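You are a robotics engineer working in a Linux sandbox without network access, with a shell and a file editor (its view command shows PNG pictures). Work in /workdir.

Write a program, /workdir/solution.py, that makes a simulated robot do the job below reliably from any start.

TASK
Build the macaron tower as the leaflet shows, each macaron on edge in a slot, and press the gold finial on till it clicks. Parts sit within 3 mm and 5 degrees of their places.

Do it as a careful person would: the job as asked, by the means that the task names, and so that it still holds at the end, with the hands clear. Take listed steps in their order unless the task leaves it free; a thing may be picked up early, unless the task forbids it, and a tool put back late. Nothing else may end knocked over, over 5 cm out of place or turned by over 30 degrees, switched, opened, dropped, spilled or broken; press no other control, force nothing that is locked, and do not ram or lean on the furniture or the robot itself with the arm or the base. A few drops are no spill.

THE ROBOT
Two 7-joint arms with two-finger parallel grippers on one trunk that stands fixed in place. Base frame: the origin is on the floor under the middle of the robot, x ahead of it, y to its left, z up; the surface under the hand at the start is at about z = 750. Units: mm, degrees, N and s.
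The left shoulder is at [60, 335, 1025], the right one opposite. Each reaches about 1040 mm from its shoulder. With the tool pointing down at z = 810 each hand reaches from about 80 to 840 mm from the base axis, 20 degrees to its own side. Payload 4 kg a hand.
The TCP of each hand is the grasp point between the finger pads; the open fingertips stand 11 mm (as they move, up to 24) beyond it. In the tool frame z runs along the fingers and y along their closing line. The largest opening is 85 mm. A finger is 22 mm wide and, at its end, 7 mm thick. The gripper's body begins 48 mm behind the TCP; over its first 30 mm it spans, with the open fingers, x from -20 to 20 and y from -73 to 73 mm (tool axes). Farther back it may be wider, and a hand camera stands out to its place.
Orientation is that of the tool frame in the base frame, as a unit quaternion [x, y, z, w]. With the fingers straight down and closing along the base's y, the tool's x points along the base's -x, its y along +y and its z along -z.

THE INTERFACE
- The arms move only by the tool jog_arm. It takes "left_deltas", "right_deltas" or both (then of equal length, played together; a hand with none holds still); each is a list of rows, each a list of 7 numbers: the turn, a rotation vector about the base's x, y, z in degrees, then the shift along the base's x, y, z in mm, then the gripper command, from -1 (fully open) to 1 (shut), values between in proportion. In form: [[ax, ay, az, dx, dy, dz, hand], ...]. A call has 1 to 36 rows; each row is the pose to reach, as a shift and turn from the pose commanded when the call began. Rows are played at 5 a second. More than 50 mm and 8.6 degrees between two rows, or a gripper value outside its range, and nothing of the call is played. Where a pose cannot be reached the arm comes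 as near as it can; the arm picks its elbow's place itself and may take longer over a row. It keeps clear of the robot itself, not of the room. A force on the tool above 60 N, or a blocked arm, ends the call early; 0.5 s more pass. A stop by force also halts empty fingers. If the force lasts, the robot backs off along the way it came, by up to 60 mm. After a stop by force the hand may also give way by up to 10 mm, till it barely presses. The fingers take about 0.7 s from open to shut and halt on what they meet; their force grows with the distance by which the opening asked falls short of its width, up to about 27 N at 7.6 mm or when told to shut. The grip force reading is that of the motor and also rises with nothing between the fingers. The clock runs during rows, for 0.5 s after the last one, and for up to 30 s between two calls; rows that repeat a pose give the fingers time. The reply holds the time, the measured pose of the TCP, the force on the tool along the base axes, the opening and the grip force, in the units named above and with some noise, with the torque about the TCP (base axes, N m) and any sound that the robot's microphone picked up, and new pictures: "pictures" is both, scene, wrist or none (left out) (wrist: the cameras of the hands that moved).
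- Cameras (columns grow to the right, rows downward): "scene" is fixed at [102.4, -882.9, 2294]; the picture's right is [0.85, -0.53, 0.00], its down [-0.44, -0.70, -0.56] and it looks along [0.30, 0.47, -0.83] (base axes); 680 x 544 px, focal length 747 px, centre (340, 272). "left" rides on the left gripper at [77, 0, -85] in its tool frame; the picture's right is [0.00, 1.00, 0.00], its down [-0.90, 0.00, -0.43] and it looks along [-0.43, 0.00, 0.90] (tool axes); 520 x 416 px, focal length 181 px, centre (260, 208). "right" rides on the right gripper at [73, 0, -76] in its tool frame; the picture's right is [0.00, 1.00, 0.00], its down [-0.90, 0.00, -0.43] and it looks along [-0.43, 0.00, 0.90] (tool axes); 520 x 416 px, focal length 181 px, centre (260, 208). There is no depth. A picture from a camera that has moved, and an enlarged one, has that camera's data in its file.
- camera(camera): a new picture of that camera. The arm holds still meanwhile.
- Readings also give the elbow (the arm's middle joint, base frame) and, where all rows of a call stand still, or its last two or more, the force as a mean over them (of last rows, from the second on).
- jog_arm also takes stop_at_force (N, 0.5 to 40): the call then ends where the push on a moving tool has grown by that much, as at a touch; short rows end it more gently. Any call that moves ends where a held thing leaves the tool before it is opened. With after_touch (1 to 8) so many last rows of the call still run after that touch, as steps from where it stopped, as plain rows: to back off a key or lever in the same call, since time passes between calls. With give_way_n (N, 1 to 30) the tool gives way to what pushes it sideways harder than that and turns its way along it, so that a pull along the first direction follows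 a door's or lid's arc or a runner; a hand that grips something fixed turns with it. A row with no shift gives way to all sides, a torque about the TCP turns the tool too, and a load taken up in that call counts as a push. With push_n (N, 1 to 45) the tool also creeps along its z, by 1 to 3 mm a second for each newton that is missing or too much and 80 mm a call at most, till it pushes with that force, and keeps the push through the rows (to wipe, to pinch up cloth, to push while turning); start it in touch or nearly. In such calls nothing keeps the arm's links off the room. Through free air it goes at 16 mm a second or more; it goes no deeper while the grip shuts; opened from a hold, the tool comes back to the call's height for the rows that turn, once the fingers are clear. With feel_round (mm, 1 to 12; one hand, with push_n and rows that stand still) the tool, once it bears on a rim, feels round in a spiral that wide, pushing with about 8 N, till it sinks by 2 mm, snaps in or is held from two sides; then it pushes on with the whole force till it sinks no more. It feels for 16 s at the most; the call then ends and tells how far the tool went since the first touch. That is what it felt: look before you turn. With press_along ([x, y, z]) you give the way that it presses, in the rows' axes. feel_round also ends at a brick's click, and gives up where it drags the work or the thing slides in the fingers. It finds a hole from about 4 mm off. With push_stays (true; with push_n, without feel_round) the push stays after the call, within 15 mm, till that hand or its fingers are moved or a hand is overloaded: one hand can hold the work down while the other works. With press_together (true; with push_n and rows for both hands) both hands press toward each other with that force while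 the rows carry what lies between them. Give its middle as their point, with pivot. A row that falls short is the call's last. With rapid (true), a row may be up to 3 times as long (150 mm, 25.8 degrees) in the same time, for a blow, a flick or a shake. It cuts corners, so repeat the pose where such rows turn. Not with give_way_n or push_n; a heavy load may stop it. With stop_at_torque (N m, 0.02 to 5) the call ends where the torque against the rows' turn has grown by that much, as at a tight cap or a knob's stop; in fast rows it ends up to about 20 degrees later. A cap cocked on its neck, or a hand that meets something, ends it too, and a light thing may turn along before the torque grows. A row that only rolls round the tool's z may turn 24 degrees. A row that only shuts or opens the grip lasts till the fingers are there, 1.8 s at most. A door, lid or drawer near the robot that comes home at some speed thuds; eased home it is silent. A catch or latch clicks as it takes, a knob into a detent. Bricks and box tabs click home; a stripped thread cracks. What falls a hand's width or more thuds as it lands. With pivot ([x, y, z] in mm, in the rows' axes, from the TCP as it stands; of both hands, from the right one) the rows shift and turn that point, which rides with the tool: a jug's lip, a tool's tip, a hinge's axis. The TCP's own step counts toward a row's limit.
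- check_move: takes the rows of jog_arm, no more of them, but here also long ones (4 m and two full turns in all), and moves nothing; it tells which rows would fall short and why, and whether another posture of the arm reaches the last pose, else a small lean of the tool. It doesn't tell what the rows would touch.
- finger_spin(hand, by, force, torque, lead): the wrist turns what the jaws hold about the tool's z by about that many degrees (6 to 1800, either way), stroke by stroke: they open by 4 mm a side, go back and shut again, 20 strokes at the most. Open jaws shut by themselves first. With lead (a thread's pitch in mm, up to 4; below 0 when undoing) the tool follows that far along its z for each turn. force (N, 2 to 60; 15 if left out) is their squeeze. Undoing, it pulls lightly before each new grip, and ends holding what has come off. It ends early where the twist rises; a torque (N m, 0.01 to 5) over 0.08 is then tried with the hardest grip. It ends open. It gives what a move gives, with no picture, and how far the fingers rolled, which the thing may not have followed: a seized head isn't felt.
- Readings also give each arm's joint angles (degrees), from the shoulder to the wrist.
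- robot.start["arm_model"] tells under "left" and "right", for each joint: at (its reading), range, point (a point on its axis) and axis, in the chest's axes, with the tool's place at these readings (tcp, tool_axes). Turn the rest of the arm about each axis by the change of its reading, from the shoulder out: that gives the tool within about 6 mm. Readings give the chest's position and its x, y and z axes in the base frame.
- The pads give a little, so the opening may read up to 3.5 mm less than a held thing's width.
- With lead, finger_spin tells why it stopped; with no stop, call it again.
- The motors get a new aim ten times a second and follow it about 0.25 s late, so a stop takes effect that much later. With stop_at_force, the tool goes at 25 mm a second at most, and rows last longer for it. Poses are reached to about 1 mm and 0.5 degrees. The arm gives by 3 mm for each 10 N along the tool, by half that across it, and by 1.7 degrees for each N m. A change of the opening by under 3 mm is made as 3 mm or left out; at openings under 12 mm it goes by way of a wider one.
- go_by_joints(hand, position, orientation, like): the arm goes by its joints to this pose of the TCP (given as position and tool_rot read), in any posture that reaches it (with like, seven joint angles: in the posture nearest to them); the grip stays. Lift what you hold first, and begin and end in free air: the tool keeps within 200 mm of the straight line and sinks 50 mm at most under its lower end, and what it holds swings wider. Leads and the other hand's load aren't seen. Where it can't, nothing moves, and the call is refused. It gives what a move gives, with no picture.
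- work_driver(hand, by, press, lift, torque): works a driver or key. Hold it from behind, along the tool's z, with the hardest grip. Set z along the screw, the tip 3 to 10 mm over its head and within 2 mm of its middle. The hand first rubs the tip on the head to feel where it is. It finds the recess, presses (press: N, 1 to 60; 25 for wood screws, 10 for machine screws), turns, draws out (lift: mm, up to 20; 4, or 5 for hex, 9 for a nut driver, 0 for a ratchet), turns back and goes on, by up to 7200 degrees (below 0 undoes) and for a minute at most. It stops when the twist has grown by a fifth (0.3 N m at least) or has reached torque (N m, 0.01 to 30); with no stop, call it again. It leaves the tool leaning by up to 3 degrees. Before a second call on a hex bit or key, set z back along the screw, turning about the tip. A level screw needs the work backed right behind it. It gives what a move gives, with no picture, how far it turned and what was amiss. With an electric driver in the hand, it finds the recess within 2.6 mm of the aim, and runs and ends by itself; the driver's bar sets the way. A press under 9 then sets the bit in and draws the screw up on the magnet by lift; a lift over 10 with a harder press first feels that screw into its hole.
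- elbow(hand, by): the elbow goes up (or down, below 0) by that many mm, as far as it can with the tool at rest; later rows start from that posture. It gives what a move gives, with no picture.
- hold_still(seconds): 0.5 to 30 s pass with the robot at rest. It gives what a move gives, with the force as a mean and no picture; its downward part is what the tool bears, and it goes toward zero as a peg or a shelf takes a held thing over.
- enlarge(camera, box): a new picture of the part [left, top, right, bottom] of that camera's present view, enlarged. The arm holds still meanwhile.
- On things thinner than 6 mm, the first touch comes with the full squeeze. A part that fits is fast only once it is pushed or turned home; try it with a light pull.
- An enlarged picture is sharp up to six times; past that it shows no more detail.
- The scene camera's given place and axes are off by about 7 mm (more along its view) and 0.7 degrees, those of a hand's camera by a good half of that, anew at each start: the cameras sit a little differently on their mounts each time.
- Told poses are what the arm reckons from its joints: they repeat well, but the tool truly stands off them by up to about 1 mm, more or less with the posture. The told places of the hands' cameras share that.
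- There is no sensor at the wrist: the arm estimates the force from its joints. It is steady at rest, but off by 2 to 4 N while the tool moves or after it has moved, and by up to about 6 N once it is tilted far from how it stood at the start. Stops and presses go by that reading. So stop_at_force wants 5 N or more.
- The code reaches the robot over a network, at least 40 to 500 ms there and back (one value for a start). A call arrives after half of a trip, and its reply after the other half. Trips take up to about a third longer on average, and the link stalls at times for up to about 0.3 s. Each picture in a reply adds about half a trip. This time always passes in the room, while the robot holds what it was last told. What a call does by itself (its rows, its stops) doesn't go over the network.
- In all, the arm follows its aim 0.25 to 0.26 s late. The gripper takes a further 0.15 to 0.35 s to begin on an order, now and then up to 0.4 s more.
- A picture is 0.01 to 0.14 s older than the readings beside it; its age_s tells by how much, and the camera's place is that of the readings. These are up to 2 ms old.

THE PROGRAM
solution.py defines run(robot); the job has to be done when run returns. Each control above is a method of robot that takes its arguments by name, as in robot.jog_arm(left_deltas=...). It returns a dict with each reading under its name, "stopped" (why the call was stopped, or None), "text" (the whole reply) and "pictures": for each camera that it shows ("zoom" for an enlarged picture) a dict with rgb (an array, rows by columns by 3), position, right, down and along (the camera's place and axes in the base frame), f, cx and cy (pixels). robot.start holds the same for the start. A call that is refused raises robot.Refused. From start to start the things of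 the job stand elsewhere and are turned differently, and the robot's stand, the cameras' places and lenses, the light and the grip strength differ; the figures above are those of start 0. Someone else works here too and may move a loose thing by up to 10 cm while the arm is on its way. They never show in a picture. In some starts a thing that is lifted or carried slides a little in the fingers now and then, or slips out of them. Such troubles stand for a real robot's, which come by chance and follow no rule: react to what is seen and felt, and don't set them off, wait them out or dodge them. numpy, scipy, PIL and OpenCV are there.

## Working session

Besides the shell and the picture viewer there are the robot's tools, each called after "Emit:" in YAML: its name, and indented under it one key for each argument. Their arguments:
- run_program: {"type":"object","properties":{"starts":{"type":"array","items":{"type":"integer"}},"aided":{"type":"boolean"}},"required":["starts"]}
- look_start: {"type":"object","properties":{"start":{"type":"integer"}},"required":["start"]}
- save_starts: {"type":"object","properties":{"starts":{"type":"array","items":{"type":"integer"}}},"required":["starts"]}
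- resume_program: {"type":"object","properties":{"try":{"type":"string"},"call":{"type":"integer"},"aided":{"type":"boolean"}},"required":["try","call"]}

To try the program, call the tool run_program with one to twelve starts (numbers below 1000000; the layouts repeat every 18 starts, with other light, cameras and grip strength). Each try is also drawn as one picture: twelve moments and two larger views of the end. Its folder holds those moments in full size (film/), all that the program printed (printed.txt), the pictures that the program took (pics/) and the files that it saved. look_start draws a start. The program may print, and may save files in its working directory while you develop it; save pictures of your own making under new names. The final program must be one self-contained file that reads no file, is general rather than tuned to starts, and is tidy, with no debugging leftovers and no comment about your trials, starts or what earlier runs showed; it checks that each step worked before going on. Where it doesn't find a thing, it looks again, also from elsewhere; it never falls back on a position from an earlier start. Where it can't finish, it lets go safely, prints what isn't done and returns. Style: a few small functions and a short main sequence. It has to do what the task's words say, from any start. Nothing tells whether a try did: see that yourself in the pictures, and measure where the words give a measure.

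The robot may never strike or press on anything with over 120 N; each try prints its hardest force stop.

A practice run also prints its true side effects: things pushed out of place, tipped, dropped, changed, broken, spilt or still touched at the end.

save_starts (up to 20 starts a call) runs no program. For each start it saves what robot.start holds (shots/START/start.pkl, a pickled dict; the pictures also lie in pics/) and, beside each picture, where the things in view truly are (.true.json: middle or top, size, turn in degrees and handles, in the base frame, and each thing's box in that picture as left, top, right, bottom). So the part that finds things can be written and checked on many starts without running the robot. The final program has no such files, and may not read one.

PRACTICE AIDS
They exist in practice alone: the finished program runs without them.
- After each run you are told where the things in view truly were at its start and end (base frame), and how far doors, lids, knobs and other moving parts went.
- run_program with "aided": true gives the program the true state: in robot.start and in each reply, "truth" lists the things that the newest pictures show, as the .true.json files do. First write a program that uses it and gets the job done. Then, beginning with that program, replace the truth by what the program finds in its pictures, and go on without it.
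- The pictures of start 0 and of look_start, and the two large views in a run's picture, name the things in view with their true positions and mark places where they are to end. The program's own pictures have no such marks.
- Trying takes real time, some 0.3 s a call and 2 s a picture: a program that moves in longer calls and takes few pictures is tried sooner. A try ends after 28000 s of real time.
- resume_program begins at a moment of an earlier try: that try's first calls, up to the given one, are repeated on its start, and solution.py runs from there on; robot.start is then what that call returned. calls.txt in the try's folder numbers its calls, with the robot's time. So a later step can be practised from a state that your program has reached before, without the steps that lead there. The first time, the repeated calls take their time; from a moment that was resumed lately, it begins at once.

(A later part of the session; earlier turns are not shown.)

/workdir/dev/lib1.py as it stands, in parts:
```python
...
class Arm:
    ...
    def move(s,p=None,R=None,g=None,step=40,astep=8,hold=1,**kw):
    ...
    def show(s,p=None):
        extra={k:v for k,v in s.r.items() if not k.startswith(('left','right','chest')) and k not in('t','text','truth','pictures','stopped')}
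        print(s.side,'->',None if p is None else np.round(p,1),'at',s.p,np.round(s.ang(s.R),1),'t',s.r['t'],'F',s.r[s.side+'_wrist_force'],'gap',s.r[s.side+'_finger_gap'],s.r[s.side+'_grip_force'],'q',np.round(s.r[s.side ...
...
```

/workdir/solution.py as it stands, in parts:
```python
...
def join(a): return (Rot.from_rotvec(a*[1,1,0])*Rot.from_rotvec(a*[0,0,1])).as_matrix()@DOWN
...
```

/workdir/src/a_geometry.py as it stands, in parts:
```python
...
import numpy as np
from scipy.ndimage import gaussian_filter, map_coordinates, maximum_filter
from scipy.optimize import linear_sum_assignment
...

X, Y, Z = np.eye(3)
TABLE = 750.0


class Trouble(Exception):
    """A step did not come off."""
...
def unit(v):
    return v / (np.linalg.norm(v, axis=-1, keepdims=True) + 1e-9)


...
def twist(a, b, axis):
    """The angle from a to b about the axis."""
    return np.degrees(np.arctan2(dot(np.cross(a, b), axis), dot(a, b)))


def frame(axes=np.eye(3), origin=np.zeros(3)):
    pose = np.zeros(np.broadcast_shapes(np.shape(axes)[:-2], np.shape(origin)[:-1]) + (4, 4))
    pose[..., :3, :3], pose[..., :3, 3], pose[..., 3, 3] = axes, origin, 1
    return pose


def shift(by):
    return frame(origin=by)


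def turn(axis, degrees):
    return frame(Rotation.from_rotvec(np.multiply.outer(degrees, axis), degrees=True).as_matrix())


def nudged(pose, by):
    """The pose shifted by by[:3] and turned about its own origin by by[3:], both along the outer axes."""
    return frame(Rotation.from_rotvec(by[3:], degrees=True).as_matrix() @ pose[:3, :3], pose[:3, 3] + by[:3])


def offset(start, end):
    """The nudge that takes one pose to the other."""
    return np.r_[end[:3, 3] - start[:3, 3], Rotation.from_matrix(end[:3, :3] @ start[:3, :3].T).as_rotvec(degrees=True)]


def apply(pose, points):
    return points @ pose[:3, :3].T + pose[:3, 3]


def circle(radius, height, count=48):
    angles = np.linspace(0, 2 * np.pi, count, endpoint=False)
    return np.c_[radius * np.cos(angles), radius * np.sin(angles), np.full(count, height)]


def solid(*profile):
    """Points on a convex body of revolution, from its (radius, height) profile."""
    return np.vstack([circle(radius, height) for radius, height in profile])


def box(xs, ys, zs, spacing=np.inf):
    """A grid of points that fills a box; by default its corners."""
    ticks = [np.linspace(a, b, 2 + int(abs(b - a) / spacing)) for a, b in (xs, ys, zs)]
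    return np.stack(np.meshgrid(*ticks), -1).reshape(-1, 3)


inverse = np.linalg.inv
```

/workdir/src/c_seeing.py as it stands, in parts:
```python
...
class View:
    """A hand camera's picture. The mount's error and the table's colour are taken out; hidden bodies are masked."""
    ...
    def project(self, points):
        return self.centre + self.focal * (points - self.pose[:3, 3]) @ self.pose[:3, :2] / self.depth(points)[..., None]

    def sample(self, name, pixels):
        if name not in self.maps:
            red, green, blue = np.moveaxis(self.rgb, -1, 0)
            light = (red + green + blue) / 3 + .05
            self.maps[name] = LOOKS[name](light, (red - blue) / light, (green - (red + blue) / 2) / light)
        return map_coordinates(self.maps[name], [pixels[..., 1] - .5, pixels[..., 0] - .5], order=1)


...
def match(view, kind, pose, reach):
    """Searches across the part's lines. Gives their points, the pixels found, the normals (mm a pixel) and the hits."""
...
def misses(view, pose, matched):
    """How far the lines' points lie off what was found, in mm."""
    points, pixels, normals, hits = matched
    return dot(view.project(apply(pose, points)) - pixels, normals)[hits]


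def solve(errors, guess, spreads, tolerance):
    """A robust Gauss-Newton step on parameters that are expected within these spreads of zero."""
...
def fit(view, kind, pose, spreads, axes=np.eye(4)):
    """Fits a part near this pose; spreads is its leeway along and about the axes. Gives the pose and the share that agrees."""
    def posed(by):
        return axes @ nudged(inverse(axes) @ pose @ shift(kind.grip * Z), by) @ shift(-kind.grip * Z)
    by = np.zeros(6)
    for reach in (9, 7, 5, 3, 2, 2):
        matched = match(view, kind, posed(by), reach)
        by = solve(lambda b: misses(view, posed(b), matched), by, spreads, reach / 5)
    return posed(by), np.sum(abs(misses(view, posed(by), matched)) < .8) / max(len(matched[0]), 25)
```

```bash
cd /workdir; cat > src/b_parts.py <<'E'
# ---------------------------------------------------------------- the parts

HUB, PEG, STOREY = 22, 11, 68  # over a plate's face: its hub, the peg on that, and the next plate
SEAT, THICKNESS, RACK = 20, 26, 10  # a macaron's radius and thickness; the height of a rack's floor
SLOT_WALLS = [((-13, side * 16.3, 16), (13, side * 16.3, 16)) for side in (1, -1)] + \
             [((side * 19.5, -13, 11.3), (side * 19.5, 13, 11.3)) for side in (1, -1)]


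@dataclass(eq=False)
class Kind:
    name: str
    colour: str
    solids: list  # convex pieces about the part's z
    grip: float  # where on that axis the fingers take it
    width: float  # its diameter there
    stances: list  # ways to rest on the table, the handiest first: (tilt of its axis, height of its grip point)
    slots: int = 0  # plates only: the slots, their distance from the middle, and the radius of the gold ring
    slot_radius: float = 0
    ring: float = 0


@dataclass(eq=False)
class Part:
    kind: Kind
    pose: np.ndarray

    def bodies(self):
        return [apply(self.pose, body) for body in self.kind.solids]

    def grip_point(self):
        return apply(self.pose, self.kind.grip * Z)


def macaron(colour):
    shell = [(20.4, 3), (20.4, 5.5), (19.8, 8), (17.7, 10.5), (12, 12.7), (5, 13.5)]
    body = solid(*shell, *[(radius, -height) for radius, height in shell])
    return Kind(f"{colour} macaron", colour, [body], 0, 2 * SEAT, [(90, SEAT), (90, SEAT + RACK), (0, THICKNESS / 2)])


def plate(name, foot, slots, slot_radius, ring):
    """A plate's origin is the middle of its face, and its x points at a slot."""
    solids = [solid((ring + 1.5, -4), (ring + 1.5, 0)), solid((15, 0), (15, HUB)), solid((7.5, HUB), (7.5, HUB + PEG))]
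    return Kind(name, "ring", solids, HUB, 30, [(0, foot + HUB)], slots, slot_radius, ring)


PURPLE, TEAL, WHITE = MACARONS = [macaron(colour) for colour in ("purple", "teal", "white")]
BASE = plate("base", 14.2, 5, 70, 95.5)
LARGE = plate("large tier", 4.2, 4, 55, 79.5)
SMALL = plate("small tier", 4.2, 3, 40, 64.4)
COLUMN = Kind("column", "gold", [solid((12.4, 0), (12.4, 41), (11.4, 42)), solid((7.3, 42), (7.3, 51), (5.8, 53.4))],
              26, 26, [(0, 26), (90, 13)])
BALL = solid(*[(15.5 * np.cos(angle), 42.5 + 15.5 * np.sin(angle)) for angle in np.linspace(-1.5, 1.5, 15)])
FINIAL = Kind("finial", "gold", [solid((12.5, 0), (12.5, 18.5), (11.5, 19.5)), solid((7, 19.5), (6.5, 30)), BALL],
              42.5, 31, [(0, 42.5), (86, 15.5)])
LEAFLET = [PURPLE] * 5 + [COLUMN, LARGE] + [TEAL] * 4 + [COLUMN, SMALL] + [WHITE] * 3 + [FINIAL]


def slot_frames(kind):
    return turn(Z, np.arange(kind.slots) * 360 / kind.slots) @ shift(kind.slot_radius * X)


def resting(kind, stance, spot, heading):
    """The pose of a part at rest in this stance, with its grip point over a spot on the table."""
    tilt, height = stance
    return shift(spot + height * Z) @ turn(Z, heading) @ turn(Y, tilt) @ shift(-kind.grip * Z)


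def look_alikes(kind):
    """The turns after which a part looks the same."""
    spins = turn(Z, np.arange(0, 360, 360 / kind.slots if kind.slots else 5))
    return np.r_[spins, spins @ turn(X, 180)] if kind in MACARONS else spins


def finger_tip(gap):
    """How far the fingertips stand beyond the TCP."""
    return 24 - 13 * max(0, (gap - 15) / 70) ** 2


def hand_boxes(gap):
    """Boxes that enclose the hand in the tool frame: six for the fingers, then the body, the camera and the wrist."""
    tip, pad = finger_tip(gap), gap / 2
    finger = [(11, pad, pad + 7.5, tip - 12, tip), (11.5, pad, pad + 14, tip - 38, tip - 12), (20, pad, pad + 34, -75, tip - 38)]
    boxes = [((-x, x), (side * y0, side * y1), (z0, z1)) for x, y0, y1, z0, z1 in finger for side in (1, -1)]
    return boxes + [((-62, 45), (-60, 60), (-130, -62)), ((50, 108), (-25, 25), (-130, -68)), ((-52, 90), (-55, 55), (-200, -130))]


E
python3 - <<'E'
s=open('/workdir/src/a_geometry.py').read()
s=s.replace("TABLE = 750.0\n","").replace("from scipy.ndimage import gaussian_filter, map_coordinates, maximum_filter","from scipy.ndimage import map_coordinates, maximum_filter")
s=s.replace("X, Y, Z = np.eye(3)\n","X, Y, Z = np.eye(3)\nAREA = (330, 1010), (-660, 660)  # where on the table to look for parts\n")
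open('/workdir/src/a_geometry.py','w').write(s)
s=open('/workdir/src/c_seeing.py').read()
s+='''def from_above(view, look, height, cell=2):
    """A look as a map of the level plane at this height, with the places of its cells."""
    places = np.stack(np.meshgrid(*[np.arange(*span, cell) for span in AREA], [height], indexing="ij"), -1)[:, :, 0]
    pixels = view.project(places)
    return np.float32(view.sample(look, pixels) * view.sample("clear", pixels)), places


def blobs(view, colour, table):
    """Places where something of this colour and about a macaron's size may be, the likeliest first."""
    chart, places = from_above(view, colour, table + 28)
    chart = cv2.GaussianBlur(chart, (0, 0), 4.5)
    peaks = (chart == maximum_filter(chart, 17)) & (chart > .3)
    return places[peaks][np.argsort(-chart[peaks])]


def likeliest_ring(view, kind, height):
    chart, places = from_above(view, "ring", height)
    ridges = np.minimum(cv2.morphologyEx(chart, cv2.MORPH_TOPHAT, np.ones((5, 5))), .15)
    radii = 2 * np.hypot(*np.mgrid[-56:57, -56:57])
    pattern = np.exp(-((radii - kind.ring) / 3) ** 2) - .5 * np.exp(-((abs(radii - kind.ring) - 8) / 3) ** 2)
    votes = cv2.filter2D(ridges, -1, np.float32(pattern), borderType=cv2.BORDER_CONSTANT)
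    return places[np.unravel_index(votes.argmax(), votes.shape)]


def best_fit(view, guesses, spreads):
    """Fits each guessed part and gives the one that agrees best, with its share."""
    fits = [(guess.kind, *fit(view, guess.kind, guess.pose, spreads)) for guess in guesses]
    kind, pose, share = max(fits, key=lambda found: found[2])
    return Part(kind, pose), share


'''
open('/workdir/src/c_seeing.py','w').write(s)
E
cat > src/d_arm.py <<'E'
# ---------------------------------------------------------------- the arms

def pointing(position, heading, lean=0):
    """A tool pose that points down, then leans toward its camera, which lies toward the heading."""
    return shift(np.asarray(position, float)) @ turn(Z, heading) @ turn(Y, -np.asarray(lean)) @ turn(X, 180)


class Arm:
    def __init__(self, robot, side):
        self.robot, self.side = robot, side
        self.mirror = np.array([1, 1 if side == "left" else -1, 1])
        model = robot.start["arm_model"][side]
        root, shoulder, _, elbow, _, wrist, _ = np.array(model["point"])
        self.shoulder = np.r_[root[:2], shoulder[2]] + robot.start["chest position"]
        self.links = np.linalg.norm([elbow - shoulder, wrist - elbow, model["tcp"] - wrist], axis=1)
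        self.eye, self.grey = np.eye(4), None  # the camera's error on its mount, and the table's colour in it
        self.held = None  # a part, with its pose in the tool frame
        self.opening = 85
        self.read(robot.start)

    def read(self, reply):
        self.pose = frame(Rotation.from_quat(reply[f"{self.side}_tool_rot"]).as_matrix(), reply[f"{self.side}_position"])
        self.gap, self.force = reply[f"{self.side}_finger_gap"], np.array(reply[f"{self.side}_wrist_force"])
        self.reply = reply

    def wrist(self, poses):
        return poses[..., :3, 3] - self.links[2] * poses[..., :3, 2]

    def joints(self, poses):
        """The joint angles for these tool poses with the elbow straight up, away from the wall."""
        upper, fore, _ = self.links
        _, closing, tool = np.moveaxis(poses[..., :3, :3] * self.mirror[:, None] * self.mirror, -1, 0)
        span = (self.wrist(poses) - self.shoulder) * self.mirror
        reach, ahead = np.linalg.norm(span, axis=-1, keepdims=True), unit(span)
        cosine = np.clip((upper ** 2 + reach ** 2 - fore ** 2) / (2 * upper * reach), -.9999, .9999)
        hinge = unit(np.cross(Z, ahead))
        arm = cosine * ahead + np.sqrt(1 - cosine ** 2) * np.cross(ahead, hinge)
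        forearm = unit(span - upper * arm)
        knuckle = unit(np.cross(forearm, tool))
        return np.stack([twist(hinge, Y, Z), twist(Z, arm, hinge), 0 * reach[..., 0], twist(arm, forearm, hinge),
                         twist(hinge, knuckle, forearm), twist(forearm, tool, knuckle), twist(knuckle, -closing, tool)], -1)

    def strain(self, poses):
        """How near these poses bring the arm to its limits: under 1 at ease, infinite beyond them."""
        used = abs(self.joints(poses) - [0, 45, 0, 80, 0, 64, 0]) / [70, 55, 1, 56, 140, 46, 160]
        inboard = self.wrist(poses) @ (Y * self.mirror) < (450 if self.side == "left" else 620)
        return np.where((used.max(-1) < 1) & inboard, np.sum(used ** 6, -1) + .1 * np.sum(used ** 2, -1), np.inf)

    def within_reach(self, pose):
        """The pose, drawn toward the shoulder if the arm would be stretched."""
        span = self.wrist(pose) - self.shoulder
        excess = np.hypot(*span[:2]) - np.sqrt(max((sum(self.links[:2]) - 28) ** 2 - span[2] ** 2, 0))
        return shift(-max(excess, 0) * unit(span * [1, 1, 0])) @ pose

    def jog(self, pose, step=30, **options):
        """Goes straight to the pose; tells whether a touch that was asked for ended the move."""
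        way = offset(self.pose, pose)
        count = int(min(34, 1 + max(np.linalg.norm(way[:3]) / step, np.linalg.norm(way[3:]) / 6)))
        rows = [[*way[3:] * share, *way[:3] * share, 1 - 2 * self.opening / 85] for share in [*np.arange(1, count + 1) / count, 1]]
        return self.order(self.robot.jog_arm, **{f"{self.side}_deltas": np.array(rows).tolist()}, **options)

    def order(self, control, **arguments):
        try:
            self.read(control(**arguments))
        except self.robot.Refused as refusal:
            raise Trouble(f"the {self.side} arm refused a move: {refusal}")
        if self.held and self.gap < 20:
            name, self.held = self.held.kind.name, None
            raise Trouble(f"the {name} slipped out of the fingers")
        if self.reply["stopped"] and "stop_at_force" not in arguments:
            raise Trouble(self.reply["stopped"])
        return bool(self.reply["stopped"])

    def rise(self, height):
        if self.pose[2, 3] < height - 3:
            self.jog(self.within_reach(shift((height - self.pose[2, 3]) * Z) @ self.pose))

    def travel(self, pose, height):
        """Goes to the pose from above, crossing the table no lower than this height."""
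        over = self.within_reach(shift(max(height - pose[2, 3], 0) * Z) @ pose)
        self.rise(height)
        self.order(self.robot.go_by_joints, hand=self.side, position=over[:3, 3].tolist(), like=self.joints(over).tolist(),
                   orientation=Rotation.from_matrix(over[:3, :3]).as_quat().tolist())
        if np.linalg.norm(offset(self.pose, pose)) > 3:
            self.jog(pose)

    def fingers(self, opening):
        self.opening = opening
        self.order(self.robot.jog_arm, **{f"{self.side}_deltas": [[0] * 6 + [1 - 2 * opening / 85]] * 3})

    def view(self, picture, masked=True):
        hidden = [apply(self.pose, box(*sides)) for sides in hand_boxes(self.gap)[:6]]
        hidden.append(apply(self.pose, box((-40, 24), (-45, 45), (-75, -45))))
        if self.held and masked:
            hidden += [apply(self.pose, body) for body in self.held.bodies()]
        return View(picture, self.eye, self.grey, hidden)

    def look(self):
        self.picture = self.robot.camera(camera=self.side)["pictures"][self.side]
        return self.view(self.picture)

    def look_at(self, point, radius, masked=True):
        """An enlarged view of the things within this radius of a point; look() comes first."""
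        wide, size = self.view(self.picture), np.array(self.picture["rgb"].shape[1::-1])
        pixels = wide.project(point + solid((radius, 0), (.7 * radius, .5 * radius), (.7 * radius, -.5 * radius)))
        low, high = np.clip([pixels.min(0), pixels.max(0)], 0, size)
        half = size / 2 * np.clip(max((high - low) / size), 1 / 6, .98)
        middle = np.clip((low + high) / 2, half, size - half)
        corners = [int(round(value)) for value in (*middle - half, *middle + half)]
        return self.view(self.robot.enlarge(camera=self.side, box=corners)["pictures"]["zoom"], masked)


E
cat > src/e_plan.py <<'E'
# ---------------------------------------------------------------- planning

class Relief:
    """The height of everything on the table, to the millimetre. The wall and the leaflet lie beyond the outermost parts."""
    CORNER = np.array([100, -900])

    def __init__(self, parts, racks, table):
        self.heights, self.table = np.full((1200, 1800), table, np.float32), table
        bodies = [body for part in parts for body in part.bodies()]
        for part in parts:
            for slot in slot_frames(part.kind) if part.kind.slots else []:
                bodies += [apply(part.pose @ slot, box(*np.transpose(ends))) for ends in SLOT_WALLS]
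        bodies += [circle(46, table + RACK + SLOT_WALLS[0][0][2]) + spot * [1, 1, 0] for spot in racks]
        for body in sorted(bodies, key=lambda points: points[:, 2].max()):
            cv2.fillConvexPoly(self.heights, cv2.convexHull(self.cells(body)[:, ::-1].copy()), float(body[:, 2].max()))
        self.heights = maximum_filter(self.heights, 5)
        far, left = self.cells(np.maximum(np.vstack(bodies).max(0) + 20, [920, 515, 0]))
        self.heights[far:], self.heights[:, left:] = 2000, 2000

    def cells(self, points):
        return np.int32(np.clip(np.rint(points[..., :2] - self.CORNER), 0, np.array(self.heights.shape) - 1))

    def headroom(self, poses, gap):
        """How far the hand, with this opening, could sink from each pose before it touches something."""
        hand = np.vstack([box(*sides, spacing) for sides, spacing in zip(hand_boxes(gap), [4, 4, 8, 8, 16, 16, 22, 18, 36])])
        points = hand @ np.swapaxes(poses[..., :3, :3], -1, -2) + poses[..., None, :3, 3]
        return np.min(points[..., 2] - self.heights[tuple(np.moveaxis(self.cells(points), -1, 0))], -1)

    def free_spot(self, radius):
        """The clear spot nearest to where both hands work with ease."""
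        spots = box((400, 700), (-420, 420), (self.table, self.table), 10)
        room = cv2.distanceTransform(np.uint8(self.heights < self.table + 1), cv2.DIST_L2, 3)[tuple(self.cells(spots).T)]
        return spots[np.argmin(np.linalg.norm(spots[:, :2] - [450, 0], axis=1) + 20 * np.maximum(radius - room, 0))]


@dataclass
class Plan:
    cost: float
    arm: Arm = None
    part: Part = None
    grasp: np.ndarray = None  # the tool in the part's frame
    width: float = 0


def grasps(part):
    """Ways to take a part: tool poses in its frame with the fingertips at its grip point, the width, the least depth."""
    kind, spins = part.kind, turn(Z, np.arange(0, 360, 5))
    families = [((spins[::2, None] @ turn(Y, np.arange(0, 360, 5))).reshape(-1, 4, 4), kind.width, 3.5)]
    if kind in MACARONS:
        families.insert(0, (np.r_[spins @ turn(X, 90), spins @ turn(X, -90)], THICKNESS, -3))
    for turns, width, least in families:
        rise = (part.pose @ turns)[:, 2]
        usable = (abs(rise[:, 1]) < abs(rise[:, 1]).min() + .06) & (abs(rise[:, 1]) < .6) & (rise[:, 2] < -.45)
        if usable.any():
            yield shift(kind.grip * Z) @ turns[usable] @ shift(-finger_tip(width) * Z), width, least


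def effort(arm, tools):
    """The strain of working at these poses and of backing away from them, plus a dislike for leaning."""
    return arm.strain(tools) + .3 * arm.strain(shift(60 * Z) @ tools) + 1.5 * (1 + tools[..., 2, 2])


def depth_left(relief, tools, width):
    """How much farther along its axis the open hand could go."""
    return (relief.headroom(tools, width + SLACK) - .5) / np.maximum(-tools[..., 2, 2], .5)


def plan_move(arm, part, goals, relief):
    """The best grasp with which this arm can take the part and put it into one of the goal poses."""
    for ways, width, least in grasps(part):
        costs = effort(arm, part.pose @ ways)
        ways, costs = ways[np.isfinite(costs)], costs[np.isfinite(costs)]
        depths = np.minimum(depth_left(relief, part.pose @ ways, width), DEEPEST)
        ways, costs, depths = ways[depths > least], costs[depths > least], depths[depths > least]
        costs = costs[:, None] + effort(arm, goals @ ways[:, None]) + .15 * (DEEPEST - depths[:, None])
        order = np.argsort(costs, axis=None)[:min(np.isfinite(costs).sum(), 3000)]
        for first in range(0, len(order), 250):
            way, goal = np.unravel_index(order[first:first + 250], costs.shape)
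            depth = np.minimum(depths[way], depth_left(relief, goals[goal] @ ways[way], width))
            total = np.where(depth > least, costs[way, goal] + .15 * (depths[way] - depth), np.inf)
            best = total.argmin()
            if np.isfinite(total[best]):
                return Plan(total[best], arm, part, ways[way[best]] @ shift(depth[best] * Z), width)
    return Plan(np.inf)


def plan_delivery(arm, goals, relief):
    """The index of the goal pose that this arm best gives the part it holds, or None."""
    tools = goals @ inverse(arm.held.pose)
    costs = effort(arm, tools)
    shortfall = np.maximum(-relief.headroom(tools, arm.gap + SLACK), 0)
    costs = np.where(shortfall < (6 if arm.held.kind in MACARONS else 1), costs + .5 * shortfall, np.inf)
    return costs.argmin() if np.isfinite(costs.min()) else None


E
sed -i 's/^class Relief:/SLACK, DEEPEST = 14, 10  # how much wider than a part the fingers open, and how far at most they reach past its grip point\n\n\nclass Relief:/' src/e_plan.py
```

```text
(no output)
```

```bash
cd /workdir; python3 - <<'E'
s=open('src/d_arm.py').read()
a=s.index('    def look_at(')
s=s[:a]+'''    def look_at(self, part, masked=True):
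        """An enlarged view of the place of a part; look() comes first."""
        wide, size = self.view(self.picture), np.array(self.picture["rgb"].shape[1::-1])
        pixels, margin = wide.project(np.vstack(part.bodies())), 20 * wide.focal / wide.depth(part.pose[:3, 3])
        low, high = np.clip([pixels.min(0) - margin, pixels.max(0) + margin], 0, size)
        half = size / 2 * np.clip(max((high - low) / size), 1 / 6, .98)
        middle = np.clip((low + high) / 2, half, size - half)
        corners = [int(round(value)) for value in (*middle - half, *middle + half)]
        return self.view(self.robot.enlarge(camera=self.side, box=corners)["pictures"]["zoom"], masked)


'''
open('src/d_arm.py','w').write(s)
s=open('src/b_parts.py').read()
s=s.replace("[(90, SEAT), (90, SEAT + RACK), (0, THICKNESS / 2)]","[(90, SEAT), (0, THICKNESS / 2), (90, SEAT + RACK)]")
s=s.replace("LEAFLET = [PURPLE] * 5 + [COLUMN, LARGE] + [TEAL] * 4 + [COLUMN, SMALL] + [WHITE] * 3 + [FINIAL]","LEAFLET = [BASE] + [PURPLE] * 5 + [COLUMN, LARGE] + [TEAL] * 4 + [COLUMN, SMALL] + [WHITE] * 3 + [FINIAL]")
open('src/b_parts.py','w').write(s)
s=open('src/c_seeing.py').read()
s=s.replace("    chart = cv2.GaussianBlur(chart, (0, 0), 4.5)\n","    chart = cv2.GaussianBlur(chart, (0, 0), 4.5) - cv2.GaussianBlur(chart, (0, 0), 14)\n").replace("(chart > .3)","(chart > .2)")
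s=s.replace("/ max(len(matched[0]), 25)","/ max(len(matched[0]), 30)")
open('src/c_seeing.py','w').write(s)
s=open('src/e_plan.py').read()
s=s.replace("    width: float = 0\n","    width: float = 0\n    seat: int = 0\n")
open('src/e_plan.py','w').write(s)
E
cat > src/f_job.py <<'E'
# ---------------------------------------------------------------- finding the parts

# A fit's leeway along and about the axes: of the base for a part at rest or just set, of the tool for a held one.
AT_REST, JUST_SET, IN_HAND = (10, 10, .1, .1, .1, 15), (2, 2, 1, 3, 3, 4), (3, .3, 3, 1, 8, 1)
LOOKOUTS = [[(540, 100, -90), (540, 370, -90)], [(600, -20, 0), (640, 330, 0), (430, 200, -140)]]  # x, y outward, heading


class Job:
    """What is known of the table."""

    def __init__(self, robot):
        self.arms = [Arm(robot, "left"), Arm(robot, "right")]
        self.table = 750.0
        self.tower, self.loose, self.racks = [], [], []

    def top_plate(self):
        return [part for part in self.tower if part.kind.slots][-1]

    def relief(self):
        return Relief(self.tower + self.loose, self.racks, self.table)

    def safe_height(self):
        return max([self.table + 70] + [part.bodies()[-1][:, 2].max() for part in self.tower]) + 115

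    def missing(self, kind):
        return LEAFLET.count(kind) - sum(part.kind is kind for part in self.tower + self.loose)

    def park(self, arm):
        pose = pointing(arm.mirror * [370, 370, self.table + 330], 0)
        if np.linalg.norm(offset(arm.pose, pose)) > 10:
            arm.travel(pose, self.safe_height())

    def go(self, arm, pose):
        self.park(next(other for other in self.arms if other is not arm))
        arm.travel(arm.within_reach(pose), self.safe_height())


def find_plate(arm, wide, kind, height):
    spot = likeliest_ring(wide, kind, height)
    guesses = [Part(kind, shift(spot) @ turn(Z, heading)) for heading in range(0, 360 // kind.slots, 10)]
    part, share = best_fit(arm.look_at(guesses[0]), guesses, (10, 10, 1, .1, .1, 15))
    return part if share > .7 else None


def identify(job, arm, wide, colour, point):
    """The part that shows as a blob of this colour at this point, or None."""
    camera, guesses = wide.pose[:3, 3], []
    for kind in {kind for kind in LEAFLET if kind.colour == colour}:
        for tilt, height in kind.stances:
            seen = camera + (point - camera) * (job.table + height - camera[2]) / (point[2] - camera[2])
            for heading in range(0, 180 if kind in MACARONS else 360, 45) if tilt else [0]:
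                guesses.append(Part(kind, resting(kind, (tilt, height), seen - height * Z, heading)))
    part, share = best_fit(arm.look_at(guesses[0]), guesses, AT_REST)
    return part if share > .55 else None


def take_stock(job, arm):
    """Adds what the arm's camera shows to the loose parts."""
    def is_new(point):
        return all(np.linalg.norm((point - part.grip_point())[:2]) > 24 for part in job.tower + job.loose)
    wide = arm.look()
    for kind in (BASE, LARGE, SMALL):
        part = job.missing(kind) and find_plate(arm, wide, kind, job.table + kind.stances[0][1] - HUB)
        if part:
            job.loose.append(part)
    for colour in ("purple", "teal", "white", "gold"):
        for point in blobs(wide, colour, job.table)[:10]:
            if is_new(point) and any(job.missing(kind) > 0 for kind in LEAFLET if kind.colour == colour):
                part = identify(job, arm, wide, colour, point)
                if part and is_new(part.grip_point()):
                    job.loose.append(part)


def survey(job):
    """Finds the loose parts afresh, from further lookouts if the first ones don't show them all."""
    job.loose = []
    for lookouts in LOOKOUTS:
        for arm in job.arms:
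            for x, y, heading in lookouts:
                if any(job.missing(kind) > 0 for kind in LEAFLET):
                    job.go(arm, pointing(arm.mirror * [x, y, job.table + 320], heading * arm.mirror[1]))
                    take_stock(job, arm)
    job.racks += [part.grip_point() for part in job.loose if part.kind in MACARONS and part.pose[2, 3] > job.table + SEAT + RACK / 2]


def find_base(job, arm):
    """Takes the table's colour as grey, then finds the base, with its x at the slot that faces the robot."""
    for x, y, heading in sum(LOOKOUTS, []):
        job.go(arm, pointing(arm.mirror * [x, y - 60, job.table + 320], heading * arm.mirror[1]))
        arm.grey = np.ones(3, np.float32)
        wide = arm.look()
        pixels = wide.project(box((400, 850), (-400, 400), (job.table, job.table), 10))
        columns, rows = np.int32(pixels[wide.sample("clear", pixels) > .5]).T
        arm.grey = np.median(wide.rgb[rows, columns], 0)
        base = find_plate(arm, arm.view(arm.picture), BASE, job.table + BASE.stances[0][1] - HUB)
        if base:
            return Part(BASE, min(base.pose @ look_alikes(BASE), key=lambda pose: pose[0, 0]))
    raise Trouble("the base is not to be seen")


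def calibrate(job, arm):
    """Works out how the camera sits on the hand by looking at the base from several sides. Gives the base."""
    base, sights = find_base(job, arm), []
    bearing = twist(X, (base.pose[:3, 3] - arm.shoulder) * [1, 1, 0], Z)
    for heading, tilt, lean in ((-100, 15, 12), (0, 25, 0), (0, 0, 0), (100, 15, 12)):
        attitude = turn(Z, bearing) @ turn(Y, -tilt) @ pointing([0, 0, 0], heading * arm.mirror[1], lean)
        job.go(arm, shift(base.pose[:3, 3]) @ attitude @ shift([-45, 0, -160]))
        arm.look()
        view = arm.look_at(base)
        pose, share = fit(view, BASE, base.pose, (10, 10, 5, 1, 1, 3))
        if share < .6:
            raise Trouble("the base is no longer where it was")
        sights.append((view, view.pose, match(view, BASE, pose, 2)))

    def errors(by):
        for view, mount, _ in sights:
            view.pose = mount @ nudged(np.eye(4), by[:6])
        return np.concatenate([misses(view, nudged(base.pose, by[6:]), matched) for view, _, matched in sights])
    by = np.zeros(12)
    for tolerance in (5, 1, .4):
        by = solve(errors, by, (9, 9, 9, 2, 2, 2, 20, 20, 3, .1, .1, 3), tolerance)
    arm.eye = arm.eye @ nudged(np.eye(4), by[:6])
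    return Part(BASE, nudged(base.pose, by[6:]))


def check_grip(arm):
    """Measures how the held part sits in the fingers."""
    part = Part(arm.held.kind, arm.pose @ arm.held.pose)
    arm.look()
    pose, share = fit(arm.look_at(part, masked=False), part.kind, part.pose, IN_HAND, arm.pose)
    if share > .3:
        arm.held.pose = inverse(arm.pose) @ pose


def check_tower(job, arm):
    """Measures the top plate anew and lets the rest of the tower follow it; tells whether it was where expected."""
    top, wide = job.top_plate(), arm.look()
    pose, share = fit(arm.look_at(top), top.kind, top.pose, (3, 3, .3, .1, .1, 2))
    if share < .5:
        found = find_plate(arm, wide, top.kind, top.pose[2, 3])
        if not found:
            raise Trouble("the tower is not where it was")
        pose = min(found.pose @ look_alikes(top.kind), key=lambda alike: np.linalg.norm(offset(top.pose, alike)))
    change = pose @ inverse(top.pose)
    for part in job.tower:
        part.pose = change @ part.pose
    return share >= .5


# ---------------------------------------------------------------- moving the parts

def seats_for(job, kind):
    """Where parts of this kind belong, in the frame of the top plate. The tiers' first slots line up with the base's."""
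    top = job.top_plate()
    if kind in MACARONS:
        return list(slot_frames(top.kind) @ shift(SEAT * Z) @ turn(X, 90))
    if kind.slots:
        return [shift(STOREY * Z) @ turn(Z, twist(top.pose[:3, 0], job.tower[0].pose[:3, 0], Z))]
    return [shift(HUB * Z)]


def table_poses(job, kind, stance):
    """Poses at a free spot from which a part is easily taken again."""
    spot = job.relief().free_spot(70 + kind.ring / 2)
    return np.vstack([resting(kind, stance, spot, heading) @ look_alikes(kind)[::1 if kind.slots else 2] for heading in range(120, 241, 20)])


def choose(job, kind, seats):
    """Shares the parts out among the seats and plans the easiest move; failing that, a move to a better spot."""
    relief, parts = job.relief(), [part for part in job.loose if part.kind is kind]
    def best(part, goals):
        return min((plan_move(arm, part, goals, relief) for arm in job.arms), key=lambda plan: plan.cost)
    plans = [[best(part, job.top_plate().pose @ seat @ look_alikes(kind)) for seat in seats] for part in parts]
    costs = np.reshape([[min(plan.cost, 1e3) for plan in row] for row in plans], (len(parts), len(seats)))
    for row, seat in sorted(zip(*linear_sum_assignment(costs)), key=lambda pair: costs[pair]):
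        if np.isfinite(plans[row][seat].cost):
            plans[row][seat].seat = seat
            return plans[row][seat]
    for stance in kind.stances[:2]:
        for part in parts:
            plan = best(part, table_poses(job, kind, stance))
            if np.isfinite(plan.cost):
                return plan
    raise Trouble(f"no {kind.name} is in sight and within reach")


def lower(arm, tool):
    """Feels its way down to a tool pose; gives how far above it the hand was stopped."""
    if not arm.jog(shift(14 * Z) @ tool, stop_at_force=9):
        arm.jog(tool, step=2, stop_at_force=8)
    return arm.pose[2, 3] - tool[2, 3]


def pick(job, plan):
    arm, part = plan.arm, plan.part
    job.go(arm, shift(20 * Z) @ part.pose @ plan.grasp @ shift((-120 if part.kind.slots else -55) * Z))
    arm.fingers(plan.width + SLACK)
    arm.look()
    part.pose, share = fit(arm.look_at(part), part.kind, part.pose, AT_REST)
    if share < .5:
        raise Trouble(f"the {part.kind.name} is not where it was")
    tool = part.pose @ plan.grasp
    arm.jog(shift(40 * Z) @ tool)
    if lower(arm, tool) > 2.5:
        raise Trouble(f"the fingers met something on the way to the {part.kind.name}")
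    arm.fingers(plan.width - (1.8 if part.kind in MACARONS else 9))
    if abs(arm.gap - plan.width) > 3:
        arm.fingers(plan.width + SLACK)
        raise Trouble(f"the fingers missed the {part.kind.name}")
    job.loose.remove(part)
    arm.held = Part(part.kind, inverse(arm.pose) @ part.pose)
    arm.jog(shift(45 * Z) @ arm.pose, step=12)
    check_grip(arm)


def let_go(arm):
    """Opens the fingers and lifts them off; gives the part as it was left."""
    part, arm.held = Part(arm.held.kind, arm.pose @ arm.held.pose), None
    arm.fingers(arm.gap + SLACK - 2)
    arm.jog(shift(45 * Z) @ arm.pose, step=12)
    return part


def put_on_table(job, arm):
    kind, relief = arm.held.kind, job.relief()
    for stance in kind.stances[:2]:
        goals = table_poses(job, kind, stance)
        index = plan_delivery(arm, goals, relief)
        if index is not None:
            job.go(arm, shift(60 * Z) @ goals[index] @ inverse(arm.held.pose))
            check_grip(arm)
            lower(arm, goals[index] @ inverse(arm.held.pose))
            job.loose.append(let_go(arm))
            return
    raise Trouble(f"there is no way to put the {kind.name} down")


def tower_outlook(job, tool, kind):
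    """A pose, turned like this one, from which the camera sees the top plate past a held part."""
    pose = frame(tool[:3, :3], job.top_plate().pose[:3, 3]) @ shift([-125, 0, -180] if kind.slots else [-45, 0, -150])
    return shift(max(tool[2, 3] + 50 - pose[2, 3], 0) * Z) @ pose


def press_home(arm):
    """Pushes the finial down until it clicks."""
    for _ in range(12):
        arm.jog(shift(-1.5 * Z) @ arm.pose, step=.5, stop_at_force=40)
        if "click" in arm.reply["text"]:
            return True
        if arm.force[2] > 40:
            break
    return False


def put_on_tower(job, arm, seat):
    """Sets the held part into a seat; tells whether the arm can do so the way it holds the part."""
    kind = arm.held.kind
    index = plan_delivery(arm, job.top_plate().pose @ seat @ look_alikes(kind), job.relief())
    if index is None:
        return False
    def tool():
        return job.top_plate().pose @ seat @ look_alikes(kind)[index] @ inverse(arm.held.pose)
    job.go(arm, tower_outlook(job, tool(), kind))
    if not check_tower(job, arm):
        return put_on_tower(job, arm, seat)
    check_grip(arm)
    arm.jog(arm.within_reach(shift((50 if kind in MACARONS else 28) * Z) @ tool()))
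    arm.jog(shift(28 * Z) @ tool())
    check_grip(arm)
    spare = max(1, -job.relief().headroom(tool(), arm.gap + SLACK)) if kind in MACARONS else -.5
    short = lower(arm, shift(spare * Z) @ tool())
    if kind is FINIAL and short < 8 and press_home(arm):
        short = 0
    if short > 3:
        arm.jog(shift(30 * Z) @ arm.pose)
        raise Trouble(f"the {kind.name} did not go in")
    outlook = tower_outlook(job, arm.pose, PURPLE)
    let_go(arm)
    arm.jog(arm.within_reach(shift(30 * Z) @ outlook))
    goal = job.top_plate().pose @ seat
    arm.look()
    pose, share = fit(arm.look_at(Part(kind, goal)), kind, goal, JUST_SET)
    if share < .4:
        raise Trouble(f"the {kind.name} is not in its place")
    job.tower.append(Part(kind, pose if kind.slots else goal))
    return True


def add_part(job, kind, seats):
    """Fills one of the seats with a part of this kind."""
    plan = None
    for _ in range(6):
        try:
            if not (plan and plan.arm.held):
                plan = choose(job, kind, seats)
                pick(job, plan)
            if put_on_tower(job, plan.arm, seats[plan.seat]):
                del seats[plan.seat]
                return
            put_on_table(job, plan.arm)
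        except Trouble as trouble:
            print(f"Looking again: {trouble}.")
            survey(job)
    raise Trouble(f"the {kind.name} could not be set")


def run(robot):
    job, seats = Job(robot), []
    try:
        for arm in job.arms:
            job.tower = [calibrate(job, arm)]
        job.table = job.tower[0].grip_point()[2] - BASE.stances[0][1]
        survey(job)
        for kind in LEAFLET[1:]:
            seats = seats or seats_for(job, kind)
            add_part(job, kind, seats)
        print("The tower is built.")
    except Trouble as trouble:
        print(f"Stopped: {trouble}. Not done:", ", ".join(kind.name for kind in LEAFLET[len(job.tower):]))
    for arm in job.arms:
        if arm.held:
            put_on_table(job, arm)
        job.park(arm)
E
cat > dev/hooks.py <<'E'


# ======== practice hooks ========
import sys as _sys, time as _time, pickle as _pickle, traceback as _tb, os as _os
np.set_printoptions(suppress=True,precision=1,linewidth=220)
_S={'n':0,'t':0,'truth':[],'robot':None,'fits':[],'pic':None}
def _log(*a):
    with open('log.txt','a') as f: print(f"{_S['t']:.0f}s #{_S['n']}",*a,file=f)
def _true(kind,p):
    T=[t for t in _S['truth'] if kind.name in t['name']]
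    return min(T,key=lambda t:np.linalg.norm(np.array(t['centre'])-p)) if T else None
def _mid(kind,pose):
    z={'base':9.4,'large tier':14.4,'small tier':14.4,'column':26.5,'finial':29}.get(kind.name,0); return apply(pose,z*Z)
def _cmp(kind,pose):
    p=_mid(kind,pose); t=_true(kind,p); ax=pose[:3,2]
    s=f"{kind.name} {p} tilt {np.degrees(np.arccos(min(1,ax[2]))):.1f} az {np.degrees(np.arctan2(ax[1],ax[0])):.0f}"+(f" yaw {np.degrees(np.arctan2(pose[1,0],pose[0,0])):.1f}" if kind.slots else '')
    if t:
        s+=f" | err {p-t['centre']} tyaw {t['yaw']} ttilt {t['tilt']}"
        if kind.slots: m=360/kind.slots; s+=f" dyaw {(np.degrees(np.arctan2(pose[1,0],pose[0,0]))-t['yaw']+90+m/2)%m-m/2:.1f}"
    return s
class _Robot:
    def __init__(s,r): s._r=r; s.start=r.start; s.Refused=r.Refused
    def __getattr__(s,name):
        def call(**k):
            _S['n']+=1
            try: r=getattr(s._r,name)(**k)
            except s.Refused as e: _log('REFUSED',name,e,{a:np.round(b) for a,b in k.items() if a in('position','like')}); raise
            _S['t']=r.get('t',_S['t'])
            if name in('camera','enlarge'):
                if name=='camera': _S['truth']=list(r.get('truth',[]))
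                else: _S['truth']=_S['truth']+list(r.get('truth',[]))
            else:
                side=k.get('hand') or ('left' if 'left_deltas' in k else 'right')
                extra={a:v for a,v in r.items() if not a.startswith(('left','right','chest')) and a not in('t','text','truth','pictures','stopped')}
                _log('   ',name[:3],side[0],np.array(r[side+'_position']),'F',r[side+'_wrist_force'],'gap',r[side+'_finger_gap'],r[side+'_grip_force'],'q',np.round(r[side+'_joint angles']).astype(int),'elb',int(r[side+'_elbow'][1]),k.get('stop_at_force',''),r['stopped'] or '',extra or '')
            return r
        return call
_view=Arm.view
def _view2(self,picture,masked=True):
    v=_view(self,picture,masked); v.src=dict(picture={k:x for k,x in picture.items() if k!='rgb'},eye=self.eye,grey=self.grey,tool=self.pose,gap=self.gap,side=self.side,n=_S['n'],held=self.held and (self.held.kind.name,self.held.pose),masked=masked); return v
Arm.view=_view2
_fit=fit
def fit(view,kind,pose,spreads,axes=np.eye(4)):
    out=_fit(view,kind,pose,spreads,axes); who=_sys._getframe(1).f_code.co_name
    if who not in('best_fit','<listcomp>'):
        d=offset(inverse(axes)@pose@shift(kind.grip*Z),inverse(axes)@out[0]@shift(kind.grip*Z))
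        _log('FIT',who,f'{out[1]:.2f}',len(match(view,kind,out[0],2)[0]),'d',d,_cmp(kind,out[0]))
        _S['fits'].append(dict(who=who,kind=kind.name,guess=pose,pose=out[0],share=out[1],spreads=spreads,axes=axes,true=_true(kind,_mid(kind,out[0])),**view.src))
    return out
_best_fit=best_fit
def best_fit(view,guesses,spreads):
    part,share=_best_fit(view,guesses,spreads); _log('SEE',f'{share:.2f}',len(match(view,part.kind,part.pose,2)[0]),_cmp(part.kind,part.pose))
    _S['fits'].append(dict(who='see',kind=part.kind.name,guess=guesses[0].pose,pose=part.pose,share=share,spreads=spreads,axes=np.eye(4),true=_true(part.kind,_mid(part.kind,part.pose)),**view.src)); return part,share
def _wrap(name,show):
    f=globals()[name]
    def g(*a,**k):
        t=_time.process_time(); r=f(*a,**k); _log(name.upper(),show(r,*a),f'cpu {_time.process_time()-t:.1f}'); return r
    globals()[name]=g
def _tool(T): return f"lean {np.degrees(np.arccos(-T[2,2])):.0f} camz {T[2,0]:.2f} head {np.degrees(np.arctan2(T[1,0],T[0,0])):.0f}"
_wrap('choose',lambda p,job,kind,seats:f"{kind.name} {p.arm.side} cost {p.cost:.2f} seat {p.seat} at {p.part.grip_point()} {_tool(p.part.pose@p.grasp)} width {p.width} depth {finger_tip(p.width)-(inverse(p.grasp)@np.r_[0,0,kind.grip,1])[2]:.1f}")
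_wrap('plan_delivery',lambda i,arm,goals,relief:None if i is None else _tool(goals[i]@inverse(arm.held.pose)))
_wrap('calibrate',lambda b,job,arm:f"{offset(np.eye(4),arm.eye)} {_cmp(BASE,b.pose)}")
_wrap('survey',lambda r,job:f"missing {[k.name for k in set(LEAFLET) if job.missing(k)]}")
_wrap('lower',lambda r,arm,tool:f"short {r:.1f} off {offset(tool,arm.pose)}")
_init=Trouble.__init__
def _tinit(self,*a): _log('TROUBLE',*a); _init(self,*a)
Trouble.__init__=_tinit
_run=run
def run(robot):
    r=_Robot(robot)
    try: _run(r)
    except Exception: _log(_tb.format_exc()); raise
    finally: _pickle.dump(_S['fits'],open('fits.pkl','wb'))
E
cat > dev/build.sh <<'E'
#!/bin/bash
cd /workdir; cat src/[a-z]_*.py > solution.py
if [ "$1" != final ]; then cat dev/hooks.py $@ >> solution.py; fi
python3 -c "import ast;ast.parse(open('solution.py').read())" && wc -l solution.py
E
chmod +x dev/build.sh; dev/build.sh
```

```text
926 solution.py
```

Emit:
run_program:
  starts: [0]
  aided: true

```text
start 0: the program ran to its end; ended at 97 s after 41 calls; force stops 0; side effects: none; picture: runs/009_start0/film.png
truly, at the start (base frame, mm): tower base middle [640.0, -13.0, 773.0], turned -80.0 degrees; tower column middle [435.0, 233.0, 776.0], turned -134.0 degrees; large tier middle [768.0, 252.0, 768.0], turned -90.0 degrees; tower column middle [521.0, -397.0, 776.0], turned -154.0 degrees; small tier middle [753.0, -338.0, 768.0], turned -76.0 degrees; purple macaron middle [559.0, 274.0, 780.0], turned 3.0 degrees; purple macaron middle [483.0, -258.0, 780.0], turned 11.0 degrees; purple macaron middle [639.0, 162.0, 780.0], turned 3.0 degrees; purple macaron middle [545.0, -187.0, 780.0], turned 11.0 degrees; purple macaron middle [565.0, 158.0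, 780.0], turned 3.0 degrees; teal macaron middle [556.0, -244.0, 780.0], turned 11.0 degrees; teal macaron middle [562.0, 216.0, 780.0], turned 3.0 degrees; teal macaron middle [633.0, 278.0, 780.0], turned 3.0 degrees; teal macaron middle [494.0, -315.0, 780.0], turned 11.0 degrees; white macaron middle [473.0, -201.0, 780.0], turned 11.0 degrees; white macaron middle [636.0, 220.0, 780.0], turned 3.0 degrees
truly, at the end (base frame, mm): tower base middle [640.0, -13.0, 773.0], turned -80.0 degrees; tower column middle [435.0, 233.0, 776.0], turned -134.0 degrees; large tier middle [768.0, 252.0, 768.0], turned -90.0 degrees; tower column middle [521.0, -397.0, 776.0], turned -154.0 degrees; small tier middle [753.0, -338.0, 768.0], turned -76.0 degrees; purple macaron middle [559.0, 274.0, 780.0], turned 3.0 degrees; purple macaron middle [483.0, -258.0, 780.0], turned 11.0 degrees; purple macaron middle [639.0, 162.0, 780.0], turned 3.0 degrees; purple macaron middle [545.0, -187.0, 780.0], turned 11.0 degrees; purple macaron middle [565.0, 158.0, 780.0], turned 3.0 degrees; teal macaron middle [556.0, -244.0, 780.0], turned 11.0 degrees; teal macaron middle [562.0, 216.0, 780.0], turned 3.0 degrees; teal macaron middle [633.0, 278.0, 780.0], turned 3.0 degrees; teal macaron middle [494.0, -315.0, 780.0], turned 11.0 degrees; white macaron middle [473.0, -201.0, 780.0], turned 11.0 degrees; white macaron middle [636.0, 220.0, 780.0], turned 3.0 degrees
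Stopped: the base is not to be seen. Not done: purple macaron, purple macaron, purple macaron, purple macaron, purple macaron, column, large tier, teal macaron, teal macaron, teal macaron, teal macaron, column, small tier, white macaron, white macaron, white macaron, finial
```

```bash
cd /workdir; cut -c1-200 runs/009_start0/log.txt
```

```text
8s #1     go_ r [ 370.2 -369.9 1080.3] F [-1.5, 0.7, -1.4] gap 85.2 0.0 q [-18   1 -10  99   0  80   7] elb -337   
13s #2     go_ l [ 540.3   40.  1069.5] F [-0.9, 0.7, 0.0] gap 85.2 0.0 q [30 36 -2 51  1 93 59] elb 209   
13s #4 SEE 0.90 220 base [640.9 -10.7 772.2] tilt 0.0 az -124 yaw 45.2 | err [ 0.9  2.3 -0.8] tyaw -80.0 ttilt 0 dyaw -0.8
18s #5     go_ l [657.8  67.7 934.8] F [-1.1, -0.2, 1.3] gap 85.2 0.0 q [ 16  45  -2  62 -14  64 120] elb 255   
20s #6     jog l [657.4  67.6 908.6] F [0.6, 0.4, 1.1] gap 85.2 0.0 q [ 16  46  -3  65 -14  60 121] elb 254   
20s #8 FIT calibrate 0.88 220 d [-0.1 -0.6 -0.8  0.2 -0.3  0.3] base [640.9 -11.3 771.4] tilt 0.4 az -147 yaw -170.5 | err [ 0.9  1.7 -1.6] tyaw -80.0 ttilt 0 dyaw -0.5
22s #9     jog l [657.5  67.5 935.6] F [-0.5, 1.2, -0.1] gap 85.2 0.0 q [ 16  45  -3  62 -14  64 120] elb 256   
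29s #10     go_ l [547.3  43.8 935.3] F [0.7, 0.4, 1.3] gap 85.2 0.1 q [ 30  26  -1 101   0  29   0] elb 244   
31s #11     jog l [547.9  44.7 888.5] F [-0.3, 0.5, -0.7] gap 85.2 0.2 q [ 30  30  -1 105   0  20   0] elb 231   
31s #13 FIT calibrate 0.85 220 d [-1.  -1.6 -1.   0.5 -0.4  0.6] base [640.  -12.2 771.2] tilt 0.7 az -124 yaw -170.2 | err [-0.   0.8 -1.8] tyaw -80.0 ttilt 0 dyaw -0.2
34s #14     jog l [547.3  44.9 935.8] F [-0.3, 0.0, 1.1] gap 85.2 0.0 q [ 29  26  -1 102   0  28   0] elb 245   
37s #15     go_ l [602.6  11.7 935.3] F [-0.3, 0.3, 0.3] gap 85.2 0.0 q [30 49  0 51  0 80  0] elb 173   
39s #16     jog l [601.5  13.3 923. ] F [-0.1, -0.2, -0.1] gap 85.2 0.1 q [30 50  0 52  0 78  0] elb 174   
39s #18 FIT calibrate 0.89 220 d [-2.1 -1.5 -0.7  0.5 -0.2  0.3] base [638.9 -12.1 771.5] tilt 0.5 az -109 yaw -170.5 | err [-1.1  0.9 -1.5] tyaw -80.0 ttilt 0 dyaw -0.5
41s #19     jog l [601.9  12.9 934.9] F [-0.5, 0.8, -0.6] gap 85.2 0.0 q [30 49  0 51  0 80  0] elb 175   
48s #20     go_ l [581.1 -63.9 934.9] F [-1.4, 0.8, 0.1] gap 85.2 0.1 q [  44   45    2   62   15   64 -120] elb 125   
50s #21     jog l [579.9 -63.4 908.8] F [0.3, 0.2, 0.5] gap 85.2 0.1 q [  45   46    2   65   15   60 -121] elb 120   
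50s #23 FIT calibrate 0.90 220 d [ 0.  -2.5 -0.5  0.4 -0.   0.5] base [640.9 -13.2 771.7] tilt 0.4 az -96 yaw -170.3 | err [ 0.9 -0.2 -1.3] tyaw -80.0 ttilt 0 dyaw -0.3
50s #23 CALIBRATE [-1.7  0.  -2.2  0.   0.7 -1.3] base [640.4 -11.9 773.6] tilt 0.1 az -118 yaw -169.0 | err [0.4 1.1 0.6] tyaw -80.0 ttilt 0 dyaw 1.0 cpu 0.5
52s #24     jog l [580.1 -63.3 934.9] F [-0.7, 0.0, 0.7] gap 85.2 0.0 q [  45   45    2   62   15   64 -120] elb 126   
60s #25     go_ l [ 369.9  369.5 1079.5] F [-0.3, 0.2, -0.1] gap 85.2 0.1 q [ -6   0   2 100   0  79   8] elb 335   
64s #26     go_ r [ 539.6  -39.6 1070.3] F [2.0, 0.0, 0.1] gap 85.2 0.0 q [31 36  0 52  0 92 59] elb -208   
64s #28 SEE 0.21 220 base [634.7 -24.3 772.6] tilt 0.0 az -1 yaw 45.8 | err [ -5.3 -11.3  -0.4] tyaw -80.0 ttilt 0 dyaw -0.2
68s #29     go_ r [ 539.9 -310.7 1070. ] F [-2.7, -1.6, -1.1] gap 85.2 0.0 q [ 2 23  1 72  0 84 88] elb -328   
68s #31 SEE 0.64 67 base [637.1 -26.8 773.3] tilt 0.0 az -43 yaw 44.7 | err [ -2.9 -13.8   0.3] tyaw -80.0 ttilt 0 dyaw -1.3
76s #32     go_ r [ 547.3   40.8 1069.6] F [-2.0, -0.6, -0.5] gap 85.2 0.2 q [ 38  46   2  32  -1 102 -37] elb -148   
76s #34 SEE 0.22 220 base [626.2 -15.4 772.9] tilt 0.0 az -5 yaw 45.4 | err [-13.8  -2.4  -0.1] tyaw -80.0 ttilt 0 dyaw -0.6
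80s #35     go_ r [ 639.7 -270.5 1069.7] F [-0.5, 2.0, -0.2] gap 85.2 0.0 q [ 6 40  2 44 -1 96 -5] elb -306   
80s #37 SEE 0.20 220 base [632.4 -29.4 772.9] tilt 0.0 az 123 yaw 46.6 | err [ -7.6 -16.4  -0.1] tyaw -80.0 ttilt 0 dyaw 0.6
89s #38     go_ r [ 430.  -139.9 1070.1] F [-2.4, 0.3, -1.3] gap 85.2 0.0 q [ 24  15  -4  85   1  80 112] elb -291   
89s #40 SEE 0.24 220 base [639.1 -25.3 772.6] tilt 0.0 az 25 yaw 45.7 | err [ -0.9 -12.3  -0.4] tyaw -80.0 ttilt 0 dyaw -0.3
89s #40 TROUBLE the base is not to be seen
96s #41     go_ r [ 370.  -370.  1079.8] F [-0.4, 0.0, -0.4] gap 85.2 0.1 q [  2   0  10 100   0  80   8] elb -335   
```

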